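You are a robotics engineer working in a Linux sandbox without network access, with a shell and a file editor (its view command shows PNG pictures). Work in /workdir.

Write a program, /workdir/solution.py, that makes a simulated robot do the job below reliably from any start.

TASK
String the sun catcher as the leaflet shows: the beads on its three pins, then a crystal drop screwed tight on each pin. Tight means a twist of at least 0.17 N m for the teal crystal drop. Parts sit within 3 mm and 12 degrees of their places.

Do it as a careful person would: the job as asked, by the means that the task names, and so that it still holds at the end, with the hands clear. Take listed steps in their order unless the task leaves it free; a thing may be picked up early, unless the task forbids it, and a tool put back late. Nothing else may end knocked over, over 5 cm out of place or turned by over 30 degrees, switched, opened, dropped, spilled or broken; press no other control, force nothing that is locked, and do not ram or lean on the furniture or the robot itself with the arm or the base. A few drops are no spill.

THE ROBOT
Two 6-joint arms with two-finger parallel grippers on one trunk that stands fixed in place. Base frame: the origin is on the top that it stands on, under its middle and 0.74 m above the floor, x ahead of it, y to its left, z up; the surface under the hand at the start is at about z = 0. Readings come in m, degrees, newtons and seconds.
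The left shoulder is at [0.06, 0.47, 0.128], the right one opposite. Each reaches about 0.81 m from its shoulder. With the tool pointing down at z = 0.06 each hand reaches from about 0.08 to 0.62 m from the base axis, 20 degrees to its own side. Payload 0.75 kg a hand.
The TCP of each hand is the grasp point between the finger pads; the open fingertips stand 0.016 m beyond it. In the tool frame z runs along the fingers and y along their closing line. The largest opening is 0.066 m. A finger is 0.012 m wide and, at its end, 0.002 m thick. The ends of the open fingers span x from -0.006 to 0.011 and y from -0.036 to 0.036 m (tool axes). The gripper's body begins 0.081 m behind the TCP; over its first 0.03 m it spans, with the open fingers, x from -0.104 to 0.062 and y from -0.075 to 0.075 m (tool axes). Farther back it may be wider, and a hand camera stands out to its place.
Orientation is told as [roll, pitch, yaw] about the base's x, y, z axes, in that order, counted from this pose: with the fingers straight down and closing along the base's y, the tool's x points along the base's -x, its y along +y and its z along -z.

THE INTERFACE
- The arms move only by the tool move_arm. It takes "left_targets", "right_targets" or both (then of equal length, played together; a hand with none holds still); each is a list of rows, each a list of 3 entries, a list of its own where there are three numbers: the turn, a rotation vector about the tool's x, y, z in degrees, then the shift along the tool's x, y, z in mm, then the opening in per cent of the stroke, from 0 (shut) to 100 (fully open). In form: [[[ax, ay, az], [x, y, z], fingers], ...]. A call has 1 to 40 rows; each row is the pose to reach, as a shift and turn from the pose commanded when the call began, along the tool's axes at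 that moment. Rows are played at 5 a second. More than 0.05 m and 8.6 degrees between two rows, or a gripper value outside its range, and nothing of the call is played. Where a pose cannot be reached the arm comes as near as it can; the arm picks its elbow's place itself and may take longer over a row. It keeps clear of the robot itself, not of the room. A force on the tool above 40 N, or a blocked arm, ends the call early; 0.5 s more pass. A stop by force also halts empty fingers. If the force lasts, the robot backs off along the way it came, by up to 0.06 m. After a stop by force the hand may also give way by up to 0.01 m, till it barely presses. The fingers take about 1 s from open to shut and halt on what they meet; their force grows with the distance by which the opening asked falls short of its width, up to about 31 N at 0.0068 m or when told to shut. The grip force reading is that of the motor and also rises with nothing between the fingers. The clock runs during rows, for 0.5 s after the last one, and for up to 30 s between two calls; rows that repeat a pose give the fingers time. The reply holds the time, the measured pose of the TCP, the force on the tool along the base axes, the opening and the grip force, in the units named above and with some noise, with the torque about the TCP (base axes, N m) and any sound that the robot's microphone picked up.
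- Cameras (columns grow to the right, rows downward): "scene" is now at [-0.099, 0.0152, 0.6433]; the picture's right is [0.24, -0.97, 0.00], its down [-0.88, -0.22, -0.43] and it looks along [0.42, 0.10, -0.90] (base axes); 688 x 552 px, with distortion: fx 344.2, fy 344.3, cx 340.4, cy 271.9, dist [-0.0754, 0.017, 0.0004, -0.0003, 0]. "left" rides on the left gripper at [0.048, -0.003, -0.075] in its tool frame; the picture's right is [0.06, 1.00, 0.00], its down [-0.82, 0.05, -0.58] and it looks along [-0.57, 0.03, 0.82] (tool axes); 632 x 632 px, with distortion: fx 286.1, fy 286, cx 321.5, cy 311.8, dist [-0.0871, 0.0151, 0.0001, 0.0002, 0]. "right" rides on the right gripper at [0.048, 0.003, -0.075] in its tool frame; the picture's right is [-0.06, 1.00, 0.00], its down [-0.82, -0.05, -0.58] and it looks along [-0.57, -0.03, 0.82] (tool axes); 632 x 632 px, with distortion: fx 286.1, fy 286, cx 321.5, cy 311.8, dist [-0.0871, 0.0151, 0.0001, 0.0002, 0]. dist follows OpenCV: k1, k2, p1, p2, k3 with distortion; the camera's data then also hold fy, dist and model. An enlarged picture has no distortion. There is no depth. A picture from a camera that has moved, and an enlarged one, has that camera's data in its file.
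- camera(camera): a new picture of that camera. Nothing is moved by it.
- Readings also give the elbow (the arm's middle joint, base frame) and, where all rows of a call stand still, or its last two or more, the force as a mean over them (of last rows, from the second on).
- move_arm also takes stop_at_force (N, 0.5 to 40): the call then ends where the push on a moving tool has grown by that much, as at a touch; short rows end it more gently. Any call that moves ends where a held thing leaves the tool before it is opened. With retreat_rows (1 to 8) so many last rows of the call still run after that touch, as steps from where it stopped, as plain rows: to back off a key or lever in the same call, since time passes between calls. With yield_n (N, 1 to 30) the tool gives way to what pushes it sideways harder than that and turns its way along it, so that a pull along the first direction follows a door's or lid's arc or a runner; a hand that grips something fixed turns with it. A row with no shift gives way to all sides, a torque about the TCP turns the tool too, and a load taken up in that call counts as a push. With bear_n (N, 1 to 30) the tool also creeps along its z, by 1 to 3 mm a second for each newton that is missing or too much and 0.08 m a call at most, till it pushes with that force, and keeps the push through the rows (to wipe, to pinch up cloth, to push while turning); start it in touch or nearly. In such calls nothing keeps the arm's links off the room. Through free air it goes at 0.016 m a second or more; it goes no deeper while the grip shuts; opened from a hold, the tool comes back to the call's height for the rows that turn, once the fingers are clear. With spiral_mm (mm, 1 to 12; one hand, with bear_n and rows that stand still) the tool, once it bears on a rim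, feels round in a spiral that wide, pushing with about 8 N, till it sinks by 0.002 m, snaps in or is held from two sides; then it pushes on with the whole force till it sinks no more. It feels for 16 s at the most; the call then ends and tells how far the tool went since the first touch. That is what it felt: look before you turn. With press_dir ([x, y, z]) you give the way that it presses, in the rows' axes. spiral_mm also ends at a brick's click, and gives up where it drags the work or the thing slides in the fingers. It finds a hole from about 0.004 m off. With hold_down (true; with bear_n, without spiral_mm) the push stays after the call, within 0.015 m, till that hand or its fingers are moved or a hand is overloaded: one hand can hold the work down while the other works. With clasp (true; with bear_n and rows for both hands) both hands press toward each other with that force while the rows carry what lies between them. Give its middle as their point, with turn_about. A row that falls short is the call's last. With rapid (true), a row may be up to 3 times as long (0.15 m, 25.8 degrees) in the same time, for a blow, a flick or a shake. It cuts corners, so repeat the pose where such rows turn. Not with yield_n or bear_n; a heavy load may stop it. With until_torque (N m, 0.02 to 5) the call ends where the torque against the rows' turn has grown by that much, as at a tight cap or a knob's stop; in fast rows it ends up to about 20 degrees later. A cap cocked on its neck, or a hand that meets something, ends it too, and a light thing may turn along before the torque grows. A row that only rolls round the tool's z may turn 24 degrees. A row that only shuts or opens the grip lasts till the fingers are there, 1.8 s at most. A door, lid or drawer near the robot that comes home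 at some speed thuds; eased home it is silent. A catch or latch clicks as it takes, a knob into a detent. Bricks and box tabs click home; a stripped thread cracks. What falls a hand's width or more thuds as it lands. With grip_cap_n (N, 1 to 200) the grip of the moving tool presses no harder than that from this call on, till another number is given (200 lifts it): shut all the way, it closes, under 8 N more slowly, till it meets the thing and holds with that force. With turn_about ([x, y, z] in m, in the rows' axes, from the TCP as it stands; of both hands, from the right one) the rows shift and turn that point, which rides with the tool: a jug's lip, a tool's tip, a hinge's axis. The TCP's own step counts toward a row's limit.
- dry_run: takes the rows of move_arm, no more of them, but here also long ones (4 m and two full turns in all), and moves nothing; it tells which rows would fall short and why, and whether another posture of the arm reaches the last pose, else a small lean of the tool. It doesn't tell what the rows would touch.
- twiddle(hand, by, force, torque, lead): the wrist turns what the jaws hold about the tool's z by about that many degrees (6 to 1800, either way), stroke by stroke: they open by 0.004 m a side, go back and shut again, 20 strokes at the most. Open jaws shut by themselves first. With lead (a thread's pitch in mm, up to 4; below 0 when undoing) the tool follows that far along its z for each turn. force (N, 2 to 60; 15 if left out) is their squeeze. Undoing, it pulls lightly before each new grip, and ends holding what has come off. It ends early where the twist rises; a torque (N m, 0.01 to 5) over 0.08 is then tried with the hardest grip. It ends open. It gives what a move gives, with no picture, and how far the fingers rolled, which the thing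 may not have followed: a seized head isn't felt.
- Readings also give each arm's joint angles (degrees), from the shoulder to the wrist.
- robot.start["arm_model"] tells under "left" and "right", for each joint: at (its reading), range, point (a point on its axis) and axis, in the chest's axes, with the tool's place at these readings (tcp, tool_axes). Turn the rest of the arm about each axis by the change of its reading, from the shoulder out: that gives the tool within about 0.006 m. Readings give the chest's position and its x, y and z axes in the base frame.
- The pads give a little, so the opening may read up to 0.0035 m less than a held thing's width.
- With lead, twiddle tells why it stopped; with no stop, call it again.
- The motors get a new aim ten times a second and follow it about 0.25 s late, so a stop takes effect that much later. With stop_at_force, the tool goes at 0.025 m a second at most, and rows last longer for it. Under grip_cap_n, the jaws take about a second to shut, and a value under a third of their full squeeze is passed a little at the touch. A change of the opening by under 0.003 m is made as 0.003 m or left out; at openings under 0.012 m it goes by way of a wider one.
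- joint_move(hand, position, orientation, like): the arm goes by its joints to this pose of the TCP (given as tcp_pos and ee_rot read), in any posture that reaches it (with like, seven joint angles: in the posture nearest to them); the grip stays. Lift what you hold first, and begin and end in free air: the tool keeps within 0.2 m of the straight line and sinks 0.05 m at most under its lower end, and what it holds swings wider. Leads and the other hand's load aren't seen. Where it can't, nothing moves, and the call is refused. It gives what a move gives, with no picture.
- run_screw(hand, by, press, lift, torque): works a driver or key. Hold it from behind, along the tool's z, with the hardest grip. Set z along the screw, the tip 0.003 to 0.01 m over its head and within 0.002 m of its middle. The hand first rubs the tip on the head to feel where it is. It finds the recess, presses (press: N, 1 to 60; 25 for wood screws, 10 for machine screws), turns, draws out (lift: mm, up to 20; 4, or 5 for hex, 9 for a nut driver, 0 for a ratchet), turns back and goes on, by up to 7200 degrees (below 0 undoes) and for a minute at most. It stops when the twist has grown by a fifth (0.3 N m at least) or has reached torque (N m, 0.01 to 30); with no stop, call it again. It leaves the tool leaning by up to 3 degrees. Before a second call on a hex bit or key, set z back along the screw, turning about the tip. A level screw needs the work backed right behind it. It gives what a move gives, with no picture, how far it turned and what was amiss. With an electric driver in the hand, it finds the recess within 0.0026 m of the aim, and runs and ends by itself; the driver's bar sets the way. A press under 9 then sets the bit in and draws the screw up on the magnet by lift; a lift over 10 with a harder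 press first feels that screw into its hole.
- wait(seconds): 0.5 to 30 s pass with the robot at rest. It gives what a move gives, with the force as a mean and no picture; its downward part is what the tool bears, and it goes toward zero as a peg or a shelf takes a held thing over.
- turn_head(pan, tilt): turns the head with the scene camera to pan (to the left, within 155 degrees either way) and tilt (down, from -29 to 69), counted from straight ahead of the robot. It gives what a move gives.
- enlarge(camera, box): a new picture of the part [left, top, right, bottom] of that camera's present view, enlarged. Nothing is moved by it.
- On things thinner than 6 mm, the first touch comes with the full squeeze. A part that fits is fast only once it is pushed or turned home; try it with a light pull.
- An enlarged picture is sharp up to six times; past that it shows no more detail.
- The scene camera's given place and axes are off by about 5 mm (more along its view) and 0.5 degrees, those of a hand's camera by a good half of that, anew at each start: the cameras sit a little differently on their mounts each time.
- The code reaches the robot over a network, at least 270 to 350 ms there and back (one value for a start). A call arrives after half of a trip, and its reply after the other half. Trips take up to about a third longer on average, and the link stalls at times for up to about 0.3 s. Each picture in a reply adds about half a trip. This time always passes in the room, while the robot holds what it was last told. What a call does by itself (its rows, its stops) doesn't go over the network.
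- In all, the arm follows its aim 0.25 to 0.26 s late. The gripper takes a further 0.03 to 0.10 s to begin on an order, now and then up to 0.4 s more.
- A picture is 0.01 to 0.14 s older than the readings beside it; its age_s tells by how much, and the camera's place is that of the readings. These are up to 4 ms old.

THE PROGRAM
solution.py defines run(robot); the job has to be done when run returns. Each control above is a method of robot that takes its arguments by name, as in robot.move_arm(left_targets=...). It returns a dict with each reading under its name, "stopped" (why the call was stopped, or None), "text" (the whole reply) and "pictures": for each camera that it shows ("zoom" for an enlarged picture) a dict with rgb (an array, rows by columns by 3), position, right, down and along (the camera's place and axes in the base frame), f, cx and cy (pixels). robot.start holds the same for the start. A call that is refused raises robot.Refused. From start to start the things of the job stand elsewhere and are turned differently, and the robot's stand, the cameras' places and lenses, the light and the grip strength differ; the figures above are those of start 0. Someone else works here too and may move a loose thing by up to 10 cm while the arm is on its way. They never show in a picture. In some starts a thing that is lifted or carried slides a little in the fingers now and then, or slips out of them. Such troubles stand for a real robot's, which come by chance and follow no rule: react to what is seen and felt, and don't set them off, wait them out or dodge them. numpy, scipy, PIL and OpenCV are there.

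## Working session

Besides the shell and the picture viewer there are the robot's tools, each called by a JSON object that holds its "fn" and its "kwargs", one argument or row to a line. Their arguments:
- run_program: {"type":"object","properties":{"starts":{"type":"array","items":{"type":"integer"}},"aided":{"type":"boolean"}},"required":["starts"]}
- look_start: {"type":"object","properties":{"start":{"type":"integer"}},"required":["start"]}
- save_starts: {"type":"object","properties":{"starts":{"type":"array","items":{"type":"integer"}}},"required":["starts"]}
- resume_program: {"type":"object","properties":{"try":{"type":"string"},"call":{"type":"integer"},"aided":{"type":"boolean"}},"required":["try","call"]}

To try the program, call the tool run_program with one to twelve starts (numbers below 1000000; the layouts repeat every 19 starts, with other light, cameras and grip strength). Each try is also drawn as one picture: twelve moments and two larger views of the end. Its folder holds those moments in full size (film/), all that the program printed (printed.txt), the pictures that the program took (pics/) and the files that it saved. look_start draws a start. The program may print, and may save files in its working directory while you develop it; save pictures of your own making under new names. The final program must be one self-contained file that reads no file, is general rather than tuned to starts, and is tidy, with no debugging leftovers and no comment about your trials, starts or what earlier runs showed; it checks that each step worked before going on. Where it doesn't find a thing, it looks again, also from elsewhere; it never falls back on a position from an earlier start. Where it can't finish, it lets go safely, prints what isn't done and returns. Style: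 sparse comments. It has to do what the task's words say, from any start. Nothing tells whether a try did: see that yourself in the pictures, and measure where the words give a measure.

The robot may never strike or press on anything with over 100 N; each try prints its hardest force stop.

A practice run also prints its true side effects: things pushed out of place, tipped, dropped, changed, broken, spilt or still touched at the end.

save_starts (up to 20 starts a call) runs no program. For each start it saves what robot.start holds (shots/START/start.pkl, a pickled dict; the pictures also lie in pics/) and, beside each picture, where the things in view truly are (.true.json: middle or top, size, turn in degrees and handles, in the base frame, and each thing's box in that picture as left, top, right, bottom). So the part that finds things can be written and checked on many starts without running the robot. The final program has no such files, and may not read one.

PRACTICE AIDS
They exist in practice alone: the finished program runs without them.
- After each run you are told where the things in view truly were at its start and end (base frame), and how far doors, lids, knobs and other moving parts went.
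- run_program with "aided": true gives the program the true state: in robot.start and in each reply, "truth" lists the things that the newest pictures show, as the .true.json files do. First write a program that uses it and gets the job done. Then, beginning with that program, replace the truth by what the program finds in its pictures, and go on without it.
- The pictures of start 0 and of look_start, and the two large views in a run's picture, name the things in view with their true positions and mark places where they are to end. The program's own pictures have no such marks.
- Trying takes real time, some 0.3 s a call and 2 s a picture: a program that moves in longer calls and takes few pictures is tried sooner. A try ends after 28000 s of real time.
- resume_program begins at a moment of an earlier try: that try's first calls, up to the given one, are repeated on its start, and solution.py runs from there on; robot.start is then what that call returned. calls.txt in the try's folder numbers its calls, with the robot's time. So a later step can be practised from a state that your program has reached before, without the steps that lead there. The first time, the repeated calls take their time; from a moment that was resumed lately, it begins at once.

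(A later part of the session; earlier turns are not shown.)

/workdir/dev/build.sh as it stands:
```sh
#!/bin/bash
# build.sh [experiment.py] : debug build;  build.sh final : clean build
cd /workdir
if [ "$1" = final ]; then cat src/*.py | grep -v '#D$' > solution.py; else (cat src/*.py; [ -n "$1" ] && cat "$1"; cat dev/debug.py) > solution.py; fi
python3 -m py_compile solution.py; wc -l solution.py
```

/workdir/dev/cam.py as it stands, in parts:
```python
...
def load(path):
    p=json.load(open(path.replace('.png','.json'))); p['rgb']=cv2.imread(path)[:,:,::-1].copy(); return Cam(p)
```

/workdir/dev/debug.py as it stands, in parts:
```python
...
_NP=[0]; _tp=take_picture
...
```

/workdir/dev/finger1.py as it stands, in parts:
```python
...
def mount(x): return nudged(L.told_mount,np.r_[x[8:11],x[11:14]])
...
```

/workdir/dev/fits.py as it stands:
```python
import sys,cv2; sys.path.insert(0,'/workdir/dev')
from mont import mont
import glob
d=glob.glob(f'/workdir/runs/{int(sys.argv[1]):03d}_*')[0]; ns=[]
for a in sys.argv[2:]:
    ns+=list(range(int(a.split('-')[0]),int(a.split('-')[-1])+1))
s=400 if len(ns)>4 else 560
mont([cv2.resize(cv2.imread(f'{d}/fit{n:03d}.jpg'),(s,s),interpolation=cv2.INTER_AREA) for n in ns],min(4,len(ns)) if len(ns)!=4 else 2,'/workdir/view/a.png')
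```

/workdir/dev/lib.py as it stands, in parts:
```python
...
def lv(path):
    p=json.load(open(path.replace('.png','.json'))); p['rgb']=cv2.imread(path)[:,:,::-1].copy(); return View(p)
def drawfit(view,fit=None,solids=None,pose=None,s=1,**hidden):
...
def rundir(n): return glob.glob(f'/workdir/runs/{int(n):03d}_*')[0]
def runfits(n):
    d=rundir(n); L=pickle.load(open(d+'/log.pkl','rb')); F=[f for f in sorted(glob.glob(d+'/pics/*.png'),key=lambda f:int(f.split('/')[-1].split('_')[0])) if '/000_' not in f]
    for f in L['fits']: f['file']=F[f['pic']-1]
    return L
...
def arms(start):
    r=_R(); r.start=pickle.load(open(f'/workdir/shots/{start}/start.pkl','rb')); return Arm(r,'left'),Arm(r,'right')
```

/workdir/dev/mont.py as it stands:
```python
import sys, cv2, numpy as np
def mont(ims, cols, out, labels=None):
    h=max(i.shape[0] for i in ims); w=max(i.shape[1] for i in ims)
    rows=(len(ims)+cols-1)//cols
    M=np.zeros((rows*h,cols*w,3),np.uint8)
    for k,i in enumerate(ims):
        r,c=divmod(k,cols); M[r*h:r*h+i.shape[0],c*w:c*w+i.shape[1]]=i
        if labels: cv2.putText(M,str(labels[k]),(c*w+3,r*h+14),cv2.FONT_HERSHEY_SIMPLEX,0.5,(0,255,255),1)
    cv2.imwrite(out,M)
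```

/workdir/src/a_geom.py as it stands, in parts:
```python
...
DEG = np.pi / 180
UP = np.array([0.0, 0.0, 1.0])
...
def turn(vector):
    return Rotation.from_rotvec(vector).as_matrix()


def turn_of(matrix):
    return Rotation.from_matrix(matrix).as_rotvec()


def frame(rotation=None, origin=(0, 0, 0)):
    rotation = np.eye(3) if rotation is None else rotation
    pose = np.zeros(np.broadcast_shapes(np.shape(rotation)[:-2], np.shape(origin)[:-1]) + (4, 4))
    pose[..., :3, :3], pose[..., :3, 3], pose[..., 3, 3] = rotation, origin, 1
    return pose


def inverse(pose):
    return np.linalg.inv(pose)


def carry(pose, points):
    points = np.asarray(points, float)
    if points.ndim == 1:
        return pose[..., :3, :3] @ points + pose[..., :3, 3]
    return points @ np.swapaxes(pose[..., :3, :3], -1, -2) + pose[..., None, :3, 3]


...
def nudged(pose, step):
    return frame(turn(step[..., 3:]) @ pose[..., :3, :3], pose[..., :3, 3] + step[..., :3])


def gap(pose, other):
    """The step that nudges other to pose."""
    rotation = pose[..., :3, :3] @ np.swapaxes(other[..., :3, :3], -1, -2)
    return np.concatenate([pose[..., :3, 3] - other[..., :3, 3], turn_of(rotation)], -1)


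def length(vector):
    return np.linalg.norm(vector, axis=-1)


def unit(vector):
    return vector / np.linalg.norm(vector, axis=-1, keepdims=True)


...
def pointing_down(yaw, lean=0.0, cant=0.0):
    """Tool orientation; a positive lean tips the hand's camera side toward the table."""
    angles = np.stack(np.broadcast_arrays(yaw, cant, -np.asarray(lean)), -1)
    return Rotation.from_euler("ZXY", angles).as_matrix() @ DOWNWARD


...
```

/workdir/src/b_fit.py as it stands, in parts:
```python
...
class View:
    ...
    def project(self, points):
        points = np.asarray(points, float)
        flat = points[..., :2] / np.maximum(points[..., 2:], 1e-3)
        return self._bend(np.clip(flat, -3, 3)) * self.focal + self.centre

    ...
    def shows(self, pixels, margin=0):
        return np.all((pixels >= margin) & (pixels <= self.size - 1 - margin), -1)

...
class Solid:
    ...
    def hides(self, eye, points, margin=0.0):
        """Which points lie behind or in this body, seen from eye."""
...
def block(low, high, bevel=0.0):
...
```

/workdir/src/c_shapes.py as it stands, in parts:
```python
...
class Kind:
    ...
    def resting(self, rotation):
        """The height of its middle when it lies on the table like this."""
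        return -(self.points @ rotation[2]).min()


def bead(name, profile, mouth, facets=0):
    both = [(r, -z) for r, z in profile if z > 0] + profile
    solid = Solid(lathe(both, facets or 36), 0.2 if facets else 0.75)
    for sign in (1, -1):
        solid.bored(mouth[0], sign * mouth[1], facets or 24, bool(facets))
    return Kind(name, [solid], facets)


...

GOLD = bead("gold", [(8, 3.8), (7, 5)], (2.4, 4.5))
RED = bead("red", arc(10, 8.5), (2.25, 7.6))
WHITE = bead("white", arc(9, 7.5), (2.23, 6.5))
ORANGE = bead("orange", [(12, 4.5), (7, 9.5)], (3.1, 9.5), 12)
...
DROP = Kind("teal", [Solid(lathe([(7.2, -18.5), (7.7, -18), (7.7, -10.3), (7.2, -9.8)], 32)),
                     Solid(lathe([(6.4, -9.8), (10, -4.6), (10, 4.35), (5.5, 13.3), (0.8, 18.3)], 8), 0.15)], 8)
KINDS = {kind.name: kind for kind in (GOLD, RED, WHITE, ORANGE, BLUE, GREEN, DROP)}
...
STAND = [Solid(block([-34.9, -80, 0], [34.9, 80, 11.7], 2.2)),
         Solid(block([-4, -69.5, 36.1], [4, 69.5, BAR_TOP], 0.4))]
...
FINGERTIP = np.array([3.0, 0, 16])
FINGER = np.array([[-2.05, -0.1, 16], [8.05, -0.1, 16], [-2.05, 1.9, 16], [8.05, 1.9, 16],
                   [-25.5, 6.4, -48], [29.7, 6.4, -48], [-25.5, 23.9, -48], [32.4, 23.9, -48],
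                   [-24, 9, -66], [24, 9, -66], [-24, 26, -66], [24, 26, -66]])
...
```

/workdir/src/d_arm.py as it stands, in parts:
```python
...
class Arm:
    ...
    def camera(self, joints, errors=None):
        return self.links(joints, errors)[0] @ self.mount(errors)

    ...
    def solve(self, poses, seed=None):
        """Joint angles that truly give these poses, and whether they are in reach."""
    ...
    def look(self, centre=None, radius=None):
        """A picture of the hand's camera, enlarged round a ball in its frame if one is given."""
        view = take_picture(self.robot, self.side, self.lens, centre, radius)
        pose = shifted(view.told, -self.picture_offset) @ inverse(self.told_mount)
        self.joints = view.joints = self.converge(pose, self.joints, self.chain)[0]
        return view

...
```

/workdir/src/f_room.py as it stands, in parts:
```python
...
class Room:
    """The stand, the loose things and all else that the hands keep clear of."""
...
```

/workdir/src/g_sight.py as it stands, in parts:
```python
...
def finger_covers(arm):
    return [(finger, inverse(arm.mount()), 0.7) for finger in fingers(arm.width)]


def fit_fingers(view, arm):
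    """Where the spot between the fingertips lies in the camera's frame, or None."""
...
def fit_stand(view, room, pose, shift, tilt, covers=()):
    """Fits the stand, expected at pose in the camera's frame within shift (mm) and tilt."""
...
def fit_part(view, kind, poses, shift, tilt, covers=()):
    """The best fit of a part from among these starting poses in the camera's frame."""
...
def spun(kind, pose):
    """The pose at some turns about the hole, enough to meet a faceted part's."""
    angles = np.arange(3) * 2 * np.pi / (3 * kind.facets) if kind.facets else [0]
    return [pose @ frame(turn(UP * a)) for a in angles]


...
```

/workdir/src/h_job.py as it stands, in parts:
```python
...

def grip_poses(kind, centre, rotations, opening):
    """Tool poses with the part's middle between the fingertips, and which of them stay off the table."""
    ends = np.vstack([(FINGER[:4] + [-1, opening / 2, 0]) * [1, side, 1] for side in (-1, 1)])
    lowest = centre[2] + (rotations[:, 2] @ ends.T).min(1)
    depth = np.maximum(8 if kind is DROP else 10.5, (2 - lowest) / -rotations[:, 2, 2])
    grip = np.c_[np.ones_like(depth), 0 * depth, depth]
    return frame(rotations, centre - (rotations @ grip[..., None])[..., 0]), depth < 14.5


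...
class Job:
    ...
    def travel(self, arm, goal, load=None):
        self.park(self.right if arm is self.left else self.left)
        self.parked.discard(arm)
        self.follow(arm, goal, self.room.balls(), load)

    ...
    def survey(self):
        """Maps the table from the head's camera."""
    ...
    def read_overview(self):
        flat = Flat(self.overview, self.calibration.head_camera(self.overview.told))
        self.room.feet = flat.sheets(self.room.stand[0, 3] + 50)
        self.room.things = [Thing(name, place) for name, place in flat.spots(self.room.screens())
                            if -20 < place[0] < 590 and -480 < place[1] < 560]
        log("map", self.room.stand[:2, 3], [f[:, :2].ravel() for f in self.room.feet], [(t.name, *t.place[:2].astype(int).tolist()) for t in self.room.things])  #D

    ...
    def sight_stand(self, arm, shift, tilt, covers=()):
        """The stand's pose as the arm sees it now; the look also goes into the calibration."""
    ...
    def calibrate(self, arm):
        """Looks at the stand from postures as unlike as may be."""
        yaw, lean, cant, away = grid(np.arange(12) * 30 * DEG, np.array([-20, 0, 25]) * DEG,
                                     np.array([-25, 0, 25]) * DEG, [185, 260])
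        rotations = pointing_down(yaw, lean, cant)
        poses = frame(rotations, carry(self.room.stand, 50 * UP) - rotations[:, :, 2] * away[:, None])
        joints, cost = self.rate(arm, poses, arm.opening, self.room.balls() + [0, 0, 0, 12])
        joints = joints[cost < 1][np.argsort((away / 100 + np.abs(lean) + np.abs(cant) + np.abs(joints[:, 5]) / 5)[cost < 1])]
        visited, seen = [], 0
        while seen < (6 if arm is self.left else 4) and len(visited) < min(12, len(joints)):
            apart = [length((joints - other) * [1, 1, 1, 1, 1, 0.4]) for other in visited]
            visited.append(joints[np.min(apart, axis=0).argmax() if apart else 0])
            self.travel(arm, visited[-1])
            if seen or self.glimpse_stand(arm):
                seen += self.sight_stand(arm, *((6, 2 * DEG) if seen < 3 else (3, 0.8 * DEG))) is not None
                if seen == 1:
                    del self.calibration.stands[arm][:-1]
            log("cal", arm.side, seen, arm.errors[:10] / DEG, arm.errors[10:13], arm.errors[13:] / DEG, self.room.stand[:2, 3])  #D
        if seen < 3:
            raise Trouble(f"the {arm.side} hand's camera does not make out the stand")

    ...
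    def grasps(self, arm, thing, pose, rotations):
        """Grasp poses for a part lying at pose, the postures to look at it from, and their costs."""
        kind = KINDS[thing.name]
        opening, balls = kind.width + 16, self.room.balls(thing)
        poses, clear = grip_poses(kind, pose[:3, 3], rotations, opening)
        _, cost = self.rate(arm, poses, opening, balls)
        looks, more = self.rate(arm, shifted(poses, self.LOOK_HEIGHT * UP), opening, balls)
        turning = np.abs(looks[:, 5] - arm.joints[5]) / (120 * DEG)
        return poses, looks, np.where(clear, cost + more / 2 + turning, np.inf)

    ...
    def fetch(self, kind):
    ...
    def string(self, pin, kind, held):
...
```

View /workdir/view/a.png

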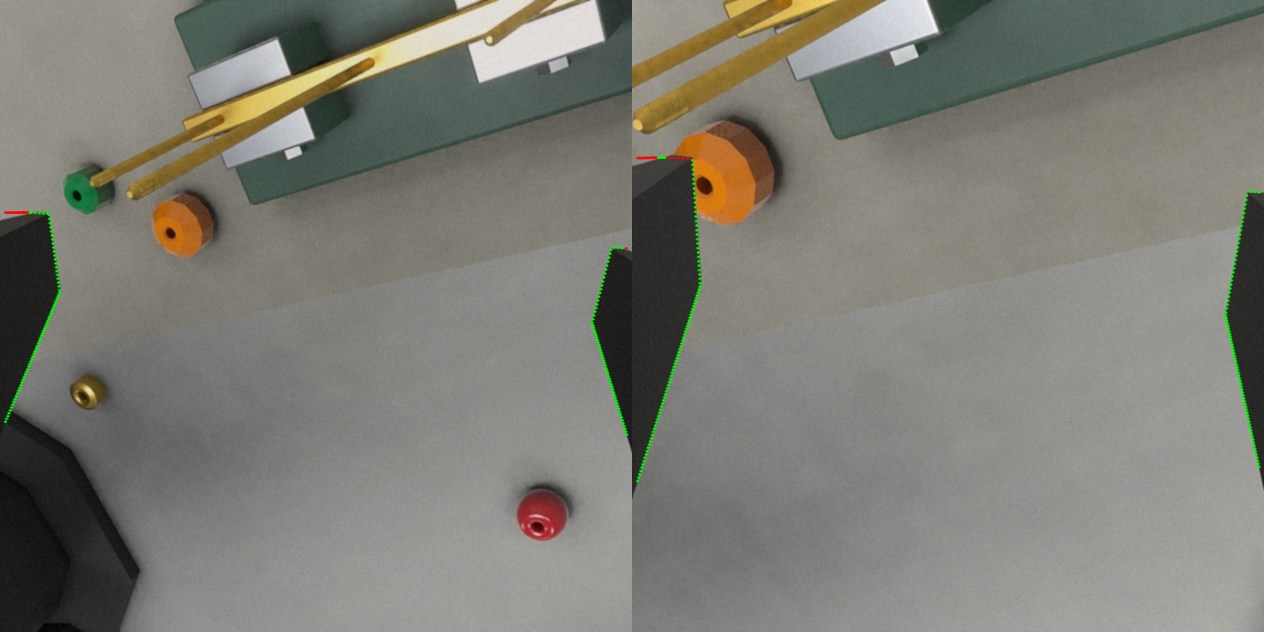

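```bash
cd /workdir; cat > dev/ed.py <<'E'
def sub(f,a,b,n=1):
    f='/workdir/src/'+f if not f.startswith('/') else f
    s=open(f).read(); assert a in s,(f,a); open(f,'w').write(s.replace(a,b,n))
E
python3 - <<'E'
import sys; sys.path.insert(0,'dev')
from ed import sub
sub('c_shapes.py','[32.4, 23.9, -48]','[29.7, 23.9, -48]')
sub('c_shapes.py','GOLD = bead("gold", [(8, 3.8), (7, 5)], (2.4, 4.5))','GOLD = bead("gold", [(8, 3.8), (7.3, 4.5), (6, 5)], (2.4, 4.5))')
sub('h_job.py','''def grip_poses(kind, centre, rotations, opening):''','''def grip_poses(kind, pose, rotations, opening):''')
sub('h_job.py','''    ends = np.vstack([(FINGER[:4] + [-1, opening / 2, 0]) * [1, side, 1] for side in (-1, 1)])
    lowest = centre[2] + (rotations[:, 2] @ ends.T).min(1)''','''    ends = np.vstack([(FINGER[:4] + [-2, opening / 2, 0]) * [1, side, 1] for side in (-1, 1)])
    lowest = kind.resting(pose[:3, :3]) + (rotations[:, 2] @ ends.T).min(1)''')
sub('h_job.py','''    grip = np.c_[np.ones_like(depth), 0 * depth, depth]
    return frame(rotations, centre - ''','''    grip = np.c_[np.full_like(depth, 2), 0 * depth, depth]
    return frame(rotations, pose[:3, 3] - ''')
sub('h_job.py','grip_poses(kind, pose[:3, 3], rotations, opening)','grip_poses(kind, pose, rotations, opening)')
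sub('h_job.py','''            self.travel(arm, visited[-1])
''','''            self.travel(arm, visited[-1])
            if self.calibration.seats[arm] is None:
                self.calibration.seats[arm] = fit_fingers(arm.look(carry(inverse(arm.mount()), FINGERTIP), 42), arm)
''')
E
cat > dev/t_fing2.py <<'E'
from lib import *
import lib
L,R=arms(1)
def show(tag,view,fit,solids,pose): print(round(fit.share,2),end=' ')
lib.show=show
for x5 in (32,29.7,27,25,23):
  for y in (20,24,28):
    lib.FINGER[7]=[x5,y,-48]; print(x5,y,end=': ')
    L.width=65.9; s=fit_fingers(lv('runs/007_start1/pics/038_zoom.png'),L)
    L.width=40.1; s=fit_fingers(lv('runs/007_start1/pics/041_zoom.png'),L); print(end=' | ')
  print()
E
python3 dev/t_fing2.py
cat > dev/exp4.py <<'E'

def run(robot):
    job=Job(robot)
    robot.turn_head(pan=5,tilt=60)
    job.survey()
    job.calibrate(job.left); job.read_overview()
    for kind in (GOLD,RED,WHITE,ORANGE):
        job.string(0,kind,job.fetch(kind))
E
dev/build.sh dev/exp4.py
```

```text
32 20: 0.88 0.91  | 32 24: 0.87 0.91  | 32 28: 0.89 0.91  | 
29.7 20: 0.9 0.92  | 29.7 24: 0.89 0.91  | 29.7 28: 0.89 0.91  | 
27 20: 0.93 0.95  | 27 24: 0.92 0.94  | 27 28: 0.91 0.93  | 
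25 20: 0.93 0.97  | 25 24: 0.93 0.96  | 25 28: 0.92 0.94  | 
23 20: 0.92 0.98  | 23 24: 0.91 0.97  | 23 28: 0.91 0.97  | 
1248 solution.py
```

```bash
cd /workdir; sed -i 's/\[29.7, 23.9, -48\]/[24, 22, -48]/' src/c_shapes.py; dev/build.sh dev/exp4.py
```

```text
1248 solution.py
```

{"fn": "run_program", "kwargs": {
  "starts": [1],
  "aided": true
}}

```text
start 1: the program ran to its end; ended at 149 s after 82 calls; force stops 0; side effects: none; picture: runs/008_start1/film.png
truly, at the start (base frame, m): gold spacer bead middle [0.134, 0.33, 0.005], turned 146.0 degrees; blue barrel bead middle [0.245, 0.445, 0.01], turned -98.0 degrees; white pearl bead middle [0.35, 0.069, 0.008], turned 117.0 degrees; green faceted bead middle [0.343, 0.362, 0.008], turned 62.0 degrees; gold spacer bead middle [0.085, -0.049, 0.005], turned 123.0 degrees; red round bead middle [0.047, 0.119, 0.009], turned -114.0 degrees; white pearl bead middle [0.21, -0.077, 0.008], turned 59.0 degrees; orange faceted bead middle [0.2, 0.227, 0.01], turned -168.0 degrees; white pearl bead middle [0.331, 0.197, 0.008], turned -52.0 degrees; blue barrel bead middle [0.24, -0.141, 0.01], turned 47.0 degrees; green faceted bead middle [0.286, -0.104, 0.008], turned -169.0 degrees; gold spacer bead middle [0.241, -0.031, 0.005], turned -81.0 degrees; blue barrel bead middle [0.384, 0.145, 0.01], turned -99.0 degrees; white pearl bead middle [0.305, 0.097, 0.008], turned -89.0 degrees; green faceted bead middle [0.225, 0.267, 0.008], turned 73.0 degrees; teal crystal drop middle [0.154, -0.145, 0.01], turned 22.0 degrees
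truly, at the end (base frame, m): gold spacer bead middle [0.236, 0.11, 0.051], turned -91.0 degrees; blue barrel bead middle [0.245, 0.445, 0.01], turned -98.0 degrees; white pearl bead middle [0.35, 0.069, 0.008], turned 117.0 degrees; green faceted bead middle [0.343, 0.362, 0.008], turned 62.0 degrees; gold spacer bead middle [0.085, -0.049, 0.005], turned 123.0 degrees; red round bead middle [0.236, 0.109, 0.065], turned -88.0 degrees; white pearl bead middle [0.21, -0.077, 0.008], turned 59.0 degrees; orange faceted bead middle [0.2, 0.227, 0.01], turned -168.0 degrees; white pearl bead middle [0.347, 0.1, 0.008], turned -58.0 degrees; blue barrel bead middle [0.24, -0.141, 0.01], turned 47.0 degrees; green faceted bead middle [0.286, -0.104, 0.008], turned -169.0 degrees; gold spacer bead middle [0.241, -0.031, 0.005], turned -81.0 degrees; blue barrel bead middle [0.384, 0.145, 0.01], turned -99.0 degrees; white pearl bead middle [0.305, 0.097, 0.008], turned -89.0 degrees; green faceted bead middle [0.225, 0.267, 0.008], turned 73.0 degrees; teal crystal drop middle [0.154, -0.145, 0.01], turned 22.0 degrees
```

```bash
cd /workdir; cut -c1-200 runs/008_start1/printed.txt | grep -v '^\s*$' | sed -n 12,100p
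```

```text
  # 7 stand sh 0.82 rim 0.00 m 0.73 n 546 [-1.5  6.1 -6.5] [-0.1  0.8  0.9]
cal left 5 [-0.7 -0.  -0.1  3.1 -0.5  3.2 -0.3 -0.2 -0.3  0. ] [ 1.1  2.  -1.9] [ 0.5 -0.  -0.1] [234.8 106.1]
  # 8 stand sh 0.88 rim 0.00 m 0.84 n 602 [-1.9  1.4 -3. ] [ 0.6 -0.8 -0.2]
cal left 6 [-0.7 -0.1  0.4  3.1 -0.8  3.2 -0.4  0.1  0.4 -0.2] [ 1.2  1.9 -1.8] [ 0.5 -0.1 -0.1] [234.8 105.5]
map [234.8 105.5] [array([418.8, -50.7, 463.2, 372. ]), array([ 417.1, -670.8,  422.2, -329.1])] [('teal', 284, 357), ('teal', 231, 367), ('teal', 150, -147), ('red', 301, -369), ('red', 48, 118), ('o
plan gold 0.15 [  63.2  -28.3  151.    -3.1   57.7 -135.8]
inspect gold [136.7 326.    8. ] [array([137.2, 327.5,   8. ])]
  # 9 gold sh 0.97 rim 1.00 m 1.79 n 254 [ 1.3 -0.   2. ] [-0.5 -0.1 -0.1]
 at [135.  326.2   3.9] tilt 0.48
plan gold 0.2 [  63.8  -27.7  151.7   -3.1   56.6 -120.1]
 take True [ 1.7 -0.3 12.4] t 64.6
 width 14.8 [ 0.8 -1.  -0.4]
  # 10 gold sh 1.00 rim 0.42 m 1.51 n 225 [-0.   0.5  0.8] [-0.1 -0.2 -0.2]
 held [ 0.9  0.  12.8] [ 0.5 -0.3] width 14.8
string 0 -60.0 0.17
  # 11 gold sh 0.99 rim 0.30 m 1.47 n 219 [-0. -0. -0.] [ 0.3 -0.  -0. ]
 held [ 0.9  0.  12.8] [ 0.2 -0.2] width 14.8
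  # 12 stand sh 0.88 rim 0.00 m 0.85 n 418 [ 0.  -0.8  1.1] [ 0.3 -0.4 -0.2]
 tip [236.1 105.7 159.8] [ 1.2  0.  -0.6] mouth off [-2.9 -0.3 15.3]
 settled True [-0.2  0.   6.6] t 80.0 [ 1.9 -2.   0.8]
  # 13 gold sh 0.99 rim 0.33 m 1.48 n 224 [-0.1 -0.1 -0.1] [-0.  0.  0.]
 held [ 1.  -0.  12.8] [ 0.2 -0.3] width 14.8
  # 14 stand sh 0.89 rim 0.00 m 0.86 n 400 [-0.2 -0.4  0.4] [ 0.2 -0.4 -0.1]
 tip [235.8 105.8 160. ] [ 0.9  0.1 -0.4] mouth off [0.2 0.  6.5]
 settled True [-0.1 -0.   2.4] t 87.1 [-0.2  0.  -1.2]
 stroke [-0.5 -0.1 -5.1] [-0.7  0.  -2.1]
  # 15 gold sh 1.00 rim 0.58 m 1.52 n 229 [-0. -0.  0.] [-0.1  0.1  0.1]
 held [ 1.  -0.1 12.8] [ 0.3 -0.4] width 14.8
 now [-0.4  0.2 -5.3]
 low [  0.3   0.6 -46.7] [-1.1  1.7 -0.9]
  # 16 gold sh 0.89 rim 0.65 m 1.49 n 221 [-0.   0.  -0.1] [ 0.2 -0.  -0. ]
 held [ 1.1 -0.1 12.7] [ 0.1 -0.3] width 14.8
['chest position: [0.0001, 0.0001, 0.128]', 'chest axes: [[1.0, 0.0, 0.0], [0.0, 1.0, 0.0], [0.0, 0.0, 1.0]]', 'head pan, tilt: [5.1, 59.9]']
  # 17 gold sh 0.81 rim 0.88 m 1.52 n 137 [ 0.2  1.1 -1.3] [-0.3  0.   0. ]
 seat [0.7 0.  1.5]
plan red 0.11 [ 92.5   8.1 114.2  -3.   58.1  13.4]
inspect red [ 48.4 118.1   8. ] [array([ 47.5, 116.8,   8. ])]
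  # 18 red sh 0.93 rim 1.00 m 1.20 n 218 [-1.3  1.3 -3.5] [ 0.3 -0.3 -0.2]
 at [ 45.9 117.3  11.8] tilt 0.54
plan red 0.0 [ 92.8   7.8 113.7  -3.   58.9  13.8]
 take True [ 1.2 -0.4 10.2] t 110.3
 width 19.2 [ 0.2 -0.2 -0.4]
  # 19 red sh 0.84 rim 0.92 m 1.04 n 191 [-0.  -1.7  2.1] [0.1 0.3 0.2]
 held [ 1.3 -0.1 12.9] [ 0.3 -0.3] width 19.2
string 0 -60.0 0.17
  # 20 red sh 0.61 rim 1.00 m 0.88 n 154 [ 0.1  0.1 -0.8] [-0.7  0.6  0.4]
 held [ 1.7 -0.  12.1] [ 1.  -1.1] width 19.2
  # 21 stand sh 0.90 rim 0.00 m 0.87 n 426 [ 0.  -0.2  0.4] [ 0.1 -0.3 -0.1]
 tip [235.9 105.7 160.1] [ 0.8  0.1 -0.3] mouth off [-0.1 -0.9 20.5]
 settled False [-0.1  0.5  8.2] t 129.4 [-0.8  3.3 -2.5]
  # 22 red sh 0.82 rim 0.96 m 1.02 n 202 [-0.1  0.2 -1.2] [-1.2  0.1  0.1]
 held [ 2.2 -0.1 11. ] [ 2.2 -1.3] width 19.2
  # 23 stand sh 0.92 rim 0.00 m 0.88 n 378 [ 0.  -0.1  0.2] [ 0.1 -0.2 -0.1]
 tip [235.8 105.7 160.2] [ 0.7  0.1 -0.2] mouth off [-0.   0.7  9.3]
 settled True [-0.3  0.3  3.8] t 132.1 [0.6 0.3 1. ]
 stroke [-0.9  1.2 -6.7] [0.7 2.1 2.6]
  # 24 red sh 0.88 rim 0.88 m 1.09 n 217 [-0.1 -0.1  0. ] [ 0.7 -0.2 -0.2]
 held [ 2.2 -0.1 11.1] [ 1.5 -1. ] width 19.2
 now [-1.   1.4 -6.8]
 low [ -1.3   1.1 -52.4] [-0.8  0.5  1.8]
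  # 25 red sh 0.86 rim 1.00 m 1.11 n 210 [ 0.  -0.  -0.1] [-2.  -0.5 -0.3]
 held [ 2.3 -0.1 11. ] [ 3.5 -0.6] width 19.2
['chest position: [0.0001, 0.0001, 0.128]', 'chest axes: [[1.0, 0.0, 0.0], [0.0, 1.0, 0.0], [0.0, 0.0, 1.0]]', 'head pan, tilt: [5.1, 59.9]']
  # 26 red sh 0.90 rim 1.00 m 1.19 n 132 [ 0.4  4.7 -8.7] [-0.5  0.4  0.3]
 seat [-0.1  1.1  9.9]
plan white 0.22 [ 45.8  14.2 105.3  -2.9  61.  -18.3]
inspect white [335.3 193.8   8. ] [array([297.7,  36.1,   8. ])]
plan white 0.07 [ 45.8  14.2 105.3  -2.9  61.  -18.3]
inspect white [335.3 193.8   8. ] [array([301.9,  39.4,   8. ])]
Traceback (most recent call last):
  File "solution.py", line 1245, in run
    try: _run(robot)
         ~~~~^^^^^^^
  File "solution.py", line 1219, in run
    job.string(0,kind,job.fetch(kind))
                      ~~~~~~~~~^^^^^^
  File "solution.py", line 1169, in fetch
    fresh = self.inspect(arm, thing)
  File "solution.py", line 1085, in inspect
    self.room.things.remove(thing)
    ~~~~~~~~~~~~~~~~~~~~~~~^^^^^^^
ValueError: list.remove(x): x not in list
```

View /workdir/runs/008_start1/film.png

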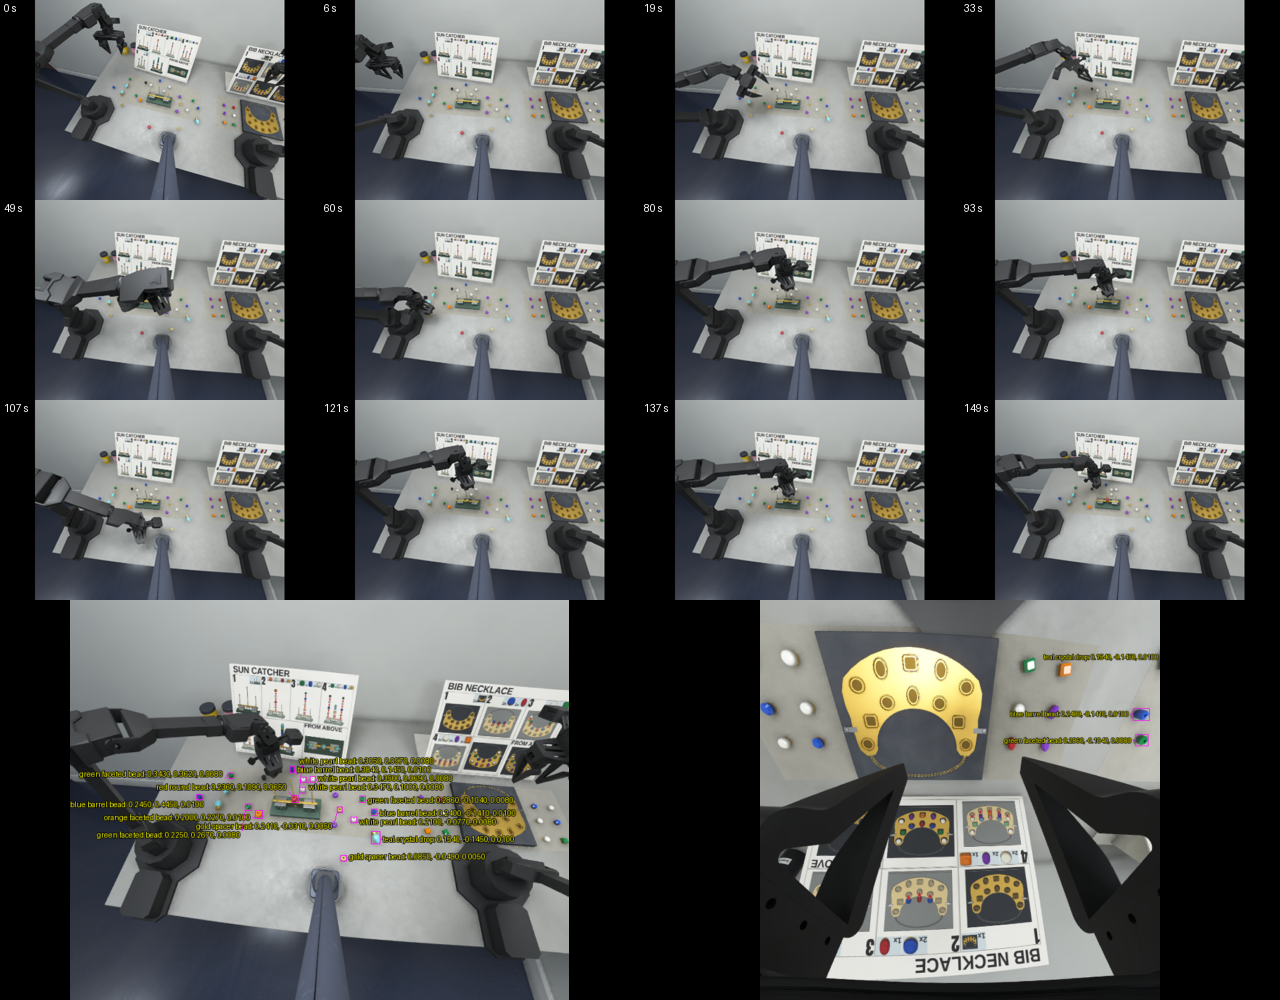

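```bash
cd /workdir; python3 dev/fits.py 8 10 16 17 18 19 20 21 26
```

```text
(no output)
```

View /workdir/view/a.png

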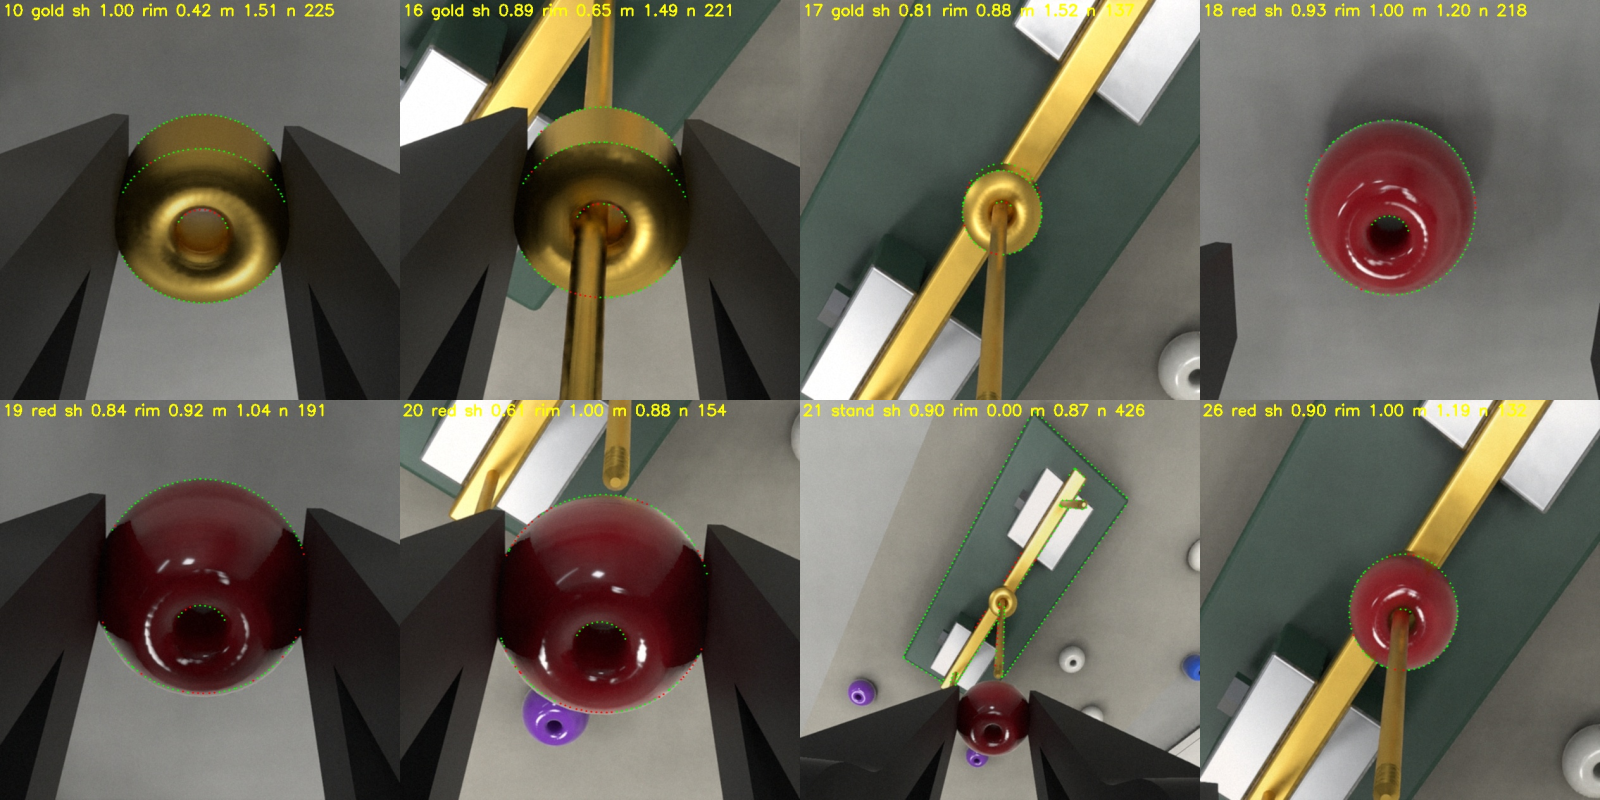

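```bash
cd /workdir
cat > dev/exp5.py <<'E'

def run(robot):
    job=Job(robot)
    robot.turn_head(pan=5,tilt=60)
    job.survey()
    job.calibrate(job.left); job.read_overview()
    arm=job.left; out=[]
    T=robot.start['truth']; T=T if isinstance(T,list) else T['things']
    things=[(t.name,t.place) for t in job.room.things if t.name in KINDS and t.place[1]>-200]
    for x,y,z,yaw,lean in [(200,160,215,-60,0),(150,230,150,-100,-10),(330,130,190,-10,10),(150,60,200,160,0),(260,260,130,60,0),(330,20,160,-30,20),(130,170,120,-120,15),(230,300,110,120,20),(300,200,130,30,-15)]:
        goal,ok=arm.solve(frame(pointing_down(yaw*DEG,lean*DEG),[x,y,z]))
        try:
            if not ok: continue
            job.travel(arm,goal)
        except Trouble as e:
            print(e); continue
        cam=arm.camera(arm.joints); rec=dict(stand=None,zooms=[])
        if job.sight_stand(arm,4,1*DEG) is not None: rec['stand']=_FITS[-1]
        rec['joints']=arm.joints; rec['cam']=cam=arm.camera(arm.joints)
        for name,place in things:
            c=carry(inverse(cam),place)
            if c[2]>60 and length(c)<330 and arm.lens.shows(arm.lens.project(c),25) and not any(s.hides(inverse(p)[:3,3],carry(inverse(p),c[None]),3)[0] for s,p,m in finger_covers(arm)):
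                arm.look(c,KINDS[name].bulk+5); rec['zooms'].append((name,place,_NP[0]))
        out.append(rec); print(len(rec['zooms']))
    pickle.dump(out,open('zooms.pkl','wb'))
E
dev/build.sh dev/exp5.py
```

```text
1265 solution.py
```

{"fn": "run_program", "kwargs": {
  "starts": [1],
  "aided": true
}}

```text
start 1: the program ran to its end; ended at 138 s after 81 calls; force stops 0; side effects: none; picture: runs/009_start1/film.png
truly, at the start (base frame, m): gold spacer bead middle [0.134, 0.33, 0.005], turned 146.0 degrees; blue barrel bead middle [0.245, 0.445, 0.01], turned -98.0 degrees; white pearl bead middle [0.35, 0.069, 0.008], turned 117.0 degrees; green faceted bead middle [0.343, 0.362, 0.008], turned 62.0 degrees; gold spacer bead middle [0.085, -0.049, 0.005], turned 123.0 degrees; red round bead middle [0.047, 0.119, 0.009], turned -114.0 degrees; white pearl bead middle [0.21, -0.077, 0.008], turned 59.0 degrees; orange faceted bead middle [0.2, 0.227, 0.01], turned -168.0 degrees; white pearl bead middle [0.331, 0.197, 0.008], turned -52.0 degrees; blue barrel bead middle [0.24, -0.141, 0.01], turned 47.0 degrees; green faceted bead middle [0.286, -0.104, 0.008], turned -169.0 degrees; gold spacer bead middle [0.241, -0.031, 0.005], turned -81.0 degrees; blue barrel bead middle [0.384, 0.145, 0.01], turned -99.0 degrees; white pearl bead middle [0.305, 0.097, 0.008], turned -89.0 degrees; green faceted bead middle [0.225, 0.267, 0.008], turned 73.0 degrees; teal crystal drop middle [0.154, -0.145, 0.01], turned 22.0 degrees
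truly, at the end (base frame, m): gold spacer bead middle [0.134, 0.33, 0.005], turned 146.0 degrees; blue barrel bead middle [0.245, 0.445, 0.01], turned -98.0 degrees; white pearl bead middle [0.35, 0.069, 0.008], turned 117.0 degrees; green faceted bead middle [0.343, 0.362, 0.008], turned 62.0 degrees; gold spacer bead middle [0.085, -0.049, 0.005], turned 123.0 degrees; red round bead middle [0.047, 0.119, 0.009], turned -114.0 degrees; white pearl bead middle [0.21, -0.077, 0.008], turned 59.0 degrees; orange faceted bead middle [0.2, 0.227, 0.01], turned -168.0 degrees; white pearl bead middle [0.331, 0.197, 0.008], turned -52.0 degrees; blue barrel bead middle [0.24, -0.141, 0.01], turned 47.0 degrees; green faceted bead middle [0.286, -0.104, 0.008], turned -169.0 degrees; gold spacer bead middle [0.241, -0.031, 0.005], turned -81.0 degrees; blue barrel bead middle [0.384, 0.145, 0.01], turned -99.0 degrees; white pearl bead middle [0.305, 0.097, 0.008], turned -89.0 degrees; green faceted bead middle [0.225, 0.267, 0.008], turned 73.0 degrees; teal crystal drop middle [0.154, -0.145, 0.01], turned 22.0 degrees
```

```bash
cd /workdir; cat > dev/shape1.py <<'E'
from lib import *
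d=rundir(9); Z=pickle.load(open(d+'/zooms.pkl','rb')); LG=runfits(9); stand=LG['stand']
F=[f for f in sorted(glob.glob(d+'/pics/*.png'),key=lambda f:int(f.split('/')[-1].split('_')[0])) if '/000_' not in f]
obs={}
for k,r in enumerate(Z):
    if r['stand'] is None: print(k,'no stand'); continue
    cam=stand@inverse(r['stand']['pose'])
    for name,place,pic in r['zooms']:
        v=lv(F[pic-1]); kind=KINDS[name]
        if kind is DROP:
            lying=turn(np.outer(np.arange(24)*15*DEG,UP))@turn([0,np.pi/2,0])@turn(UP*np.pi/8); g=frame(lying,place)
        else: g=spun(kind,frame(None,[*place[:2],kind.half]))
        f=fit_part(v,kind,[inverse(cam)@p for p in g],6,(8 if kind is DROP else .5)*DEG)
        if f.share>.55: obs.setdefault((name,*place[:2].astype(int).tolist()),[]).append(dict(k=k,cam=cam,pose=f.pose,share=f.share,file=F[pic-1]))
for key,O in obs.items():
    if len(O)<2: continue
    A=np.zeros((3,3));b=np.zeros(3)
    for o in O:
        u=unit(o['cam'][:3,:3]@o['pose'][:3,3]); P=np.eye(3)-np.outer(u,u); A+=P; b+=P@o['cam'][:3,3]
    c=np.linalg.solve(A,b)
    for o in O: o['c']=c
    miss=[length(np.cross(unit(o['cam'][:3,:3]@o['pose'][:3,3]),c-o['cam'][:3,3])) for o in O]
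    print(key,c,'dz %.1f'%(c[2]-KINDS[key[0]].half),'miss %.1f'%np.mean(miss),'size%',np.array([100*(length(c-o['cam'][:3,3])/length(o['pose'][:3,3])-1) for o in O]).round(1),'sh',np.round(np.mean([o['share'] for o in O]),2))
print(stand[:3,3])
pickle.dump(obs,open('dev/obs9.pkl','wb'))
E
python3 dev/shape1.py
```

```text
5 no stand
7 no stand
('red', 48, 117) [ 46.45 115.44   4.72] dz -3.8 miss 1.1 size% [4.7 3.3 3.4 3.8] sh 0.87
('orange', 202, 223) [200.4  223.38   7.65] dz -1.9 miss 1.6 size% [ 0.5 -1.7  0.   2.1  2.3] sh 0.94
('green', 228, 262) [225.61 263.41  10.11] dz 2.6 miss 2.0 size% [-1.1 -3.4 -0.2  0.8] sh 0.94
('white', 335, 192) [333.08 192.06   3.67] dz -3.8 miss 1.7 size% [6.4 5.5 6.9 7.8 9.7] sh 1.0
('gold', 137, 324) [139.89 323.22  15.89] dz 10.9 miss 2.6 size% [-7.2 -3.4 -2.9] sh 0.96
('gold', 240, -34) [239.7  -37.71  -0.67] dz -5.7 miss 0.5 size% [1.4 1. ] sh 0.95
('white', 353, 64) [348.97  65.4   12.81] dz 5.3 miss 0.6 size% [2.7 4.4] sh 1.0
('white', 309, 93) [305.91  93.1    9.21] dz 1.7 miss 0.2 size% [4.4 5.9] sh 1.0
[234.25 104.84   0.  ]
```

```bash
cd /workdir; cat > dev/shape2.py <<'E'
from lib import *
d=rundir(9); Z=pickle.load(open(d+'/zooms.pkl','rb')); LG=runfits(9)
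F=[f for f in sorted(glob.glob(d+'/pics/*.png'),key=lambda f:int(f.split('/')[-1].split('_')[0])) if '/000_' not in f]
T=json.load(open('shots/1/pics/000_scene.true.json')); T=[t for t in T['things']]
TP=np.array([t['centre'] for t in T])*1000
obs=[]
for k,r in enumerate(Z):
    cam=r['cam']
    for name,place,pic in r['zooms']:
        v=lv(F[pic-1]); kind=KINDS[name]
        if kind is DROP:
            lying=turn(np.outer(np.arange(24)*15*DEG,UP))@turn([0,np.pi/2,0])@turn(UP*np.pi/8); g=frame(lying,place)
        else: g=spun(kind,frame(None,[*place[:2],kind.half]))
        f=fit_part(v,kind,[inverse(cam)@p for p in g],7,(8 if kind is DROP else .5)*DEG)
        j=length(TP-place).argmin()
        print(k,name,round(f.share,2),end='|')
        if f.share>.6 and length(TP[j]-place)<12 and kind is not DROP: obs.append(dict(k=k,j=j,name=name,pose=f.pose,file=F[pic-1],full=place))
print()
names=sorted({o['name'] for o in obs}); n=len(Z)
for o in obs: TP[o['j'],2]=KINDS[o['name']].half
SF={k:fit_stand(lv(F[r['stand']['pic']-1]),Room(),r['stand']['pose'],2,.5*DEG) for k,r in enumerate(Z) if r['stand']}
def unpack(x):
    return [nudged(r['cam'],x[6*k:6*k+6]) for k,r in enumerate(Z)],TP+x[6*n:6*n+48].reshape(-1,3),nudged(LG['stand'],x[6*n+48:6*n+54]),x[6*n+54:]
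def res(x,parts=False):
    C,P,S,sc=unpack(x); a=[];b=[];c=[]
    for o in obs:
        p=carry(inverse(C[o['k']]),P[o['j']]); q=o['pose'][:3,3]
        a.append(np.cross(unit(q),p)/0.07); b.append((length(p)/length(q)-1-sc[names.index(o['name'])])/0.006)
    for k,f in SF.items():
        if f: c.append(np.linalg.cholesky(np.linalg.inv(9*np.linalg.inv(f.information)+np.diag(np.repeat([.3,.1*DEG],3)**2))).T@gap(f.pose,inverse(C[k])@S))
    if parts: return a,b,c
    return np.concatenate([np.ravel(a),b,np.ravel(c),((P-TP)/[.3,.3,.15]).ravel(),x[:6*n]/np.tile(np.repeat([8,1.5*DEG],3),n)])
r=least_squares(res,np.zeros(6*n+54+len(names)),loss='soft_l1',f_scale=2,x_scale='jac'); C,P,S,sc=unpack(r.x); a,b,c=res(r.x,True)
print('ray',np.abs(a).mean()*.07,'size',np.std(b)*.6,'stand',np.abs(c).mean(0)); print(dict(zip(names,(100*sc).round(1).tolist()))); print(S[:3,3],turn_of(S[:3,:3])/DEG)
for k,f in SF.items():
    if f: g=gap(C[k]@f.pose,S); print(k,sum(o['k']==k for o in obs),g[:3],g[3:]/DEG,'cam',r.x[6*k:6*k+3],r.x[6*k+3:6*k+6]/DEG)
pickle.dump(dict(C=C,P=P,S=S,obs=obs,stands={k:F[r['stand']['pic']-1] for k,r in enumerate(Z) if r['stand']}),open('dev/ba9.pkl','wb'))
E
python3 dev/shape2.py
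```

```text
0 red 0.89|0 orange 0.82|0 green 0.92|0 white 1.0|1 red 0.9|1 orange 0.93|1 green 0.97|1 gold 0.92|1 white 1.0|2 blue 0.57|2 gold 0.97|2 white 1.0|2 white 1.0|2 white 1.0|3 red 0.92|3 orange 0.99|3 gold 0.93|3 gold 0.99|3 white 1.0|4 teal 0.97|4 orange 0.98|4 green 0.79|4 green 0.89|4 blue 0.55|4 blue 0.6|4 gold 0.98|4 white 1.0|5 green 0.79|5 blue 0.5|5 blue 0.59|5 white 1.0|6 red 0.77|7 teal 0.64|7 teal 0.31|7 orange 0.97|7 green 0.88|7 green 0.99|8 orange 0.98|8 green 0.97|8 gold 0.98|8 white 1.0|8 white 1.0|8 white 1.0|
ray 0.012362595709693523 size 0.11476014631938641 stand [1.13 1.29 1.37 1.07 0.46 0.85]
{'blue': 0.7, 'gold': -0.1, 'green': -0.1, 'orange': 0.0, 'red': 3.7, 'white': 5.5}
[234.66 109.38   2.55] [ 0.03  0.11 -0.09]
0 4 [ 0.72 -0.08 -1.1 ] [-0.32 -0.34 -0.02] cam [-2.02  4.19  3.63] [ 0.03 -0.14  0.73]
1 5 [-0.76  1.83  1.95] [0.61 0.19 0.32] cam [-1.69  4.78  2.61] [-0.04 -0.2   0.69]
2 4 [-1.29 -0.55 -2.15] [-0.6  -0.34  0.05] cam [-0.85  5.42  3.57] [-0.25  0.    0.58]
3 5 [0.25 0.44 0.16] [0.07 0.04 0.05] cam [0.52 3.74 2.68] [ 0.18 -0.08  0.58]
4 6 [ 1.36 -2.56 -3.08] [-0.96 -0.66  0.2 ] cam [-1.29  3.55  2.61] [ 0.05 -0.19  0.82]
6 1 [-0.52  0.36  0.53] [ 0.12  0.18 -0.04] cam [0.14 4.56 1.78] [-0.13 -0.05  0.32]
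8 6 [-1.56 -1.73 -4.07] [-1.26  1.12  0.21] cam [-1.43  4.1   3.57] [ 0.03 -0.4   0.63]
```

```bash
cd /workdir; cat > dev/shape3.py <<'E'
from lib import *
B=pickle.load(open('dev/ba9.pkl','rb')); ims=[]
S=frame(turn(UP*-0.09*DEG),[234.66,109.38,3.0])
for k in (2,4,8):
    v=lv(B['stands'][k]); v.rgb=(255*(v.rgb/255.)**.7).astype('u1'); pose=inverse(B['C'][k])@S
    im=drawfit(v,None,STAND,pose,2); p=v.project(carry(pose,block([-35,-80,0],[35,80,12])))*2; lo=np.clip(p.min(0)-20,0,None).astype(int); hi=(p.max(0)+20).astype(int)
    im=im[lo[1]:hi[1],lo[0]:hi[0]]; s=800/max(im.shape[:2]); im=cv2.resize(im,None,fx=s,fy=s,interpolation=cv2.INTER_AREA); o=np.zeros((800,800,3),'u1'); o[:im.shape[0],:im.shape[1]]=im; ims.append(o)
mont(ims[:2],2,'view/a.png')
E
python3 dev/shape3.py
```

```text
(no output)
```

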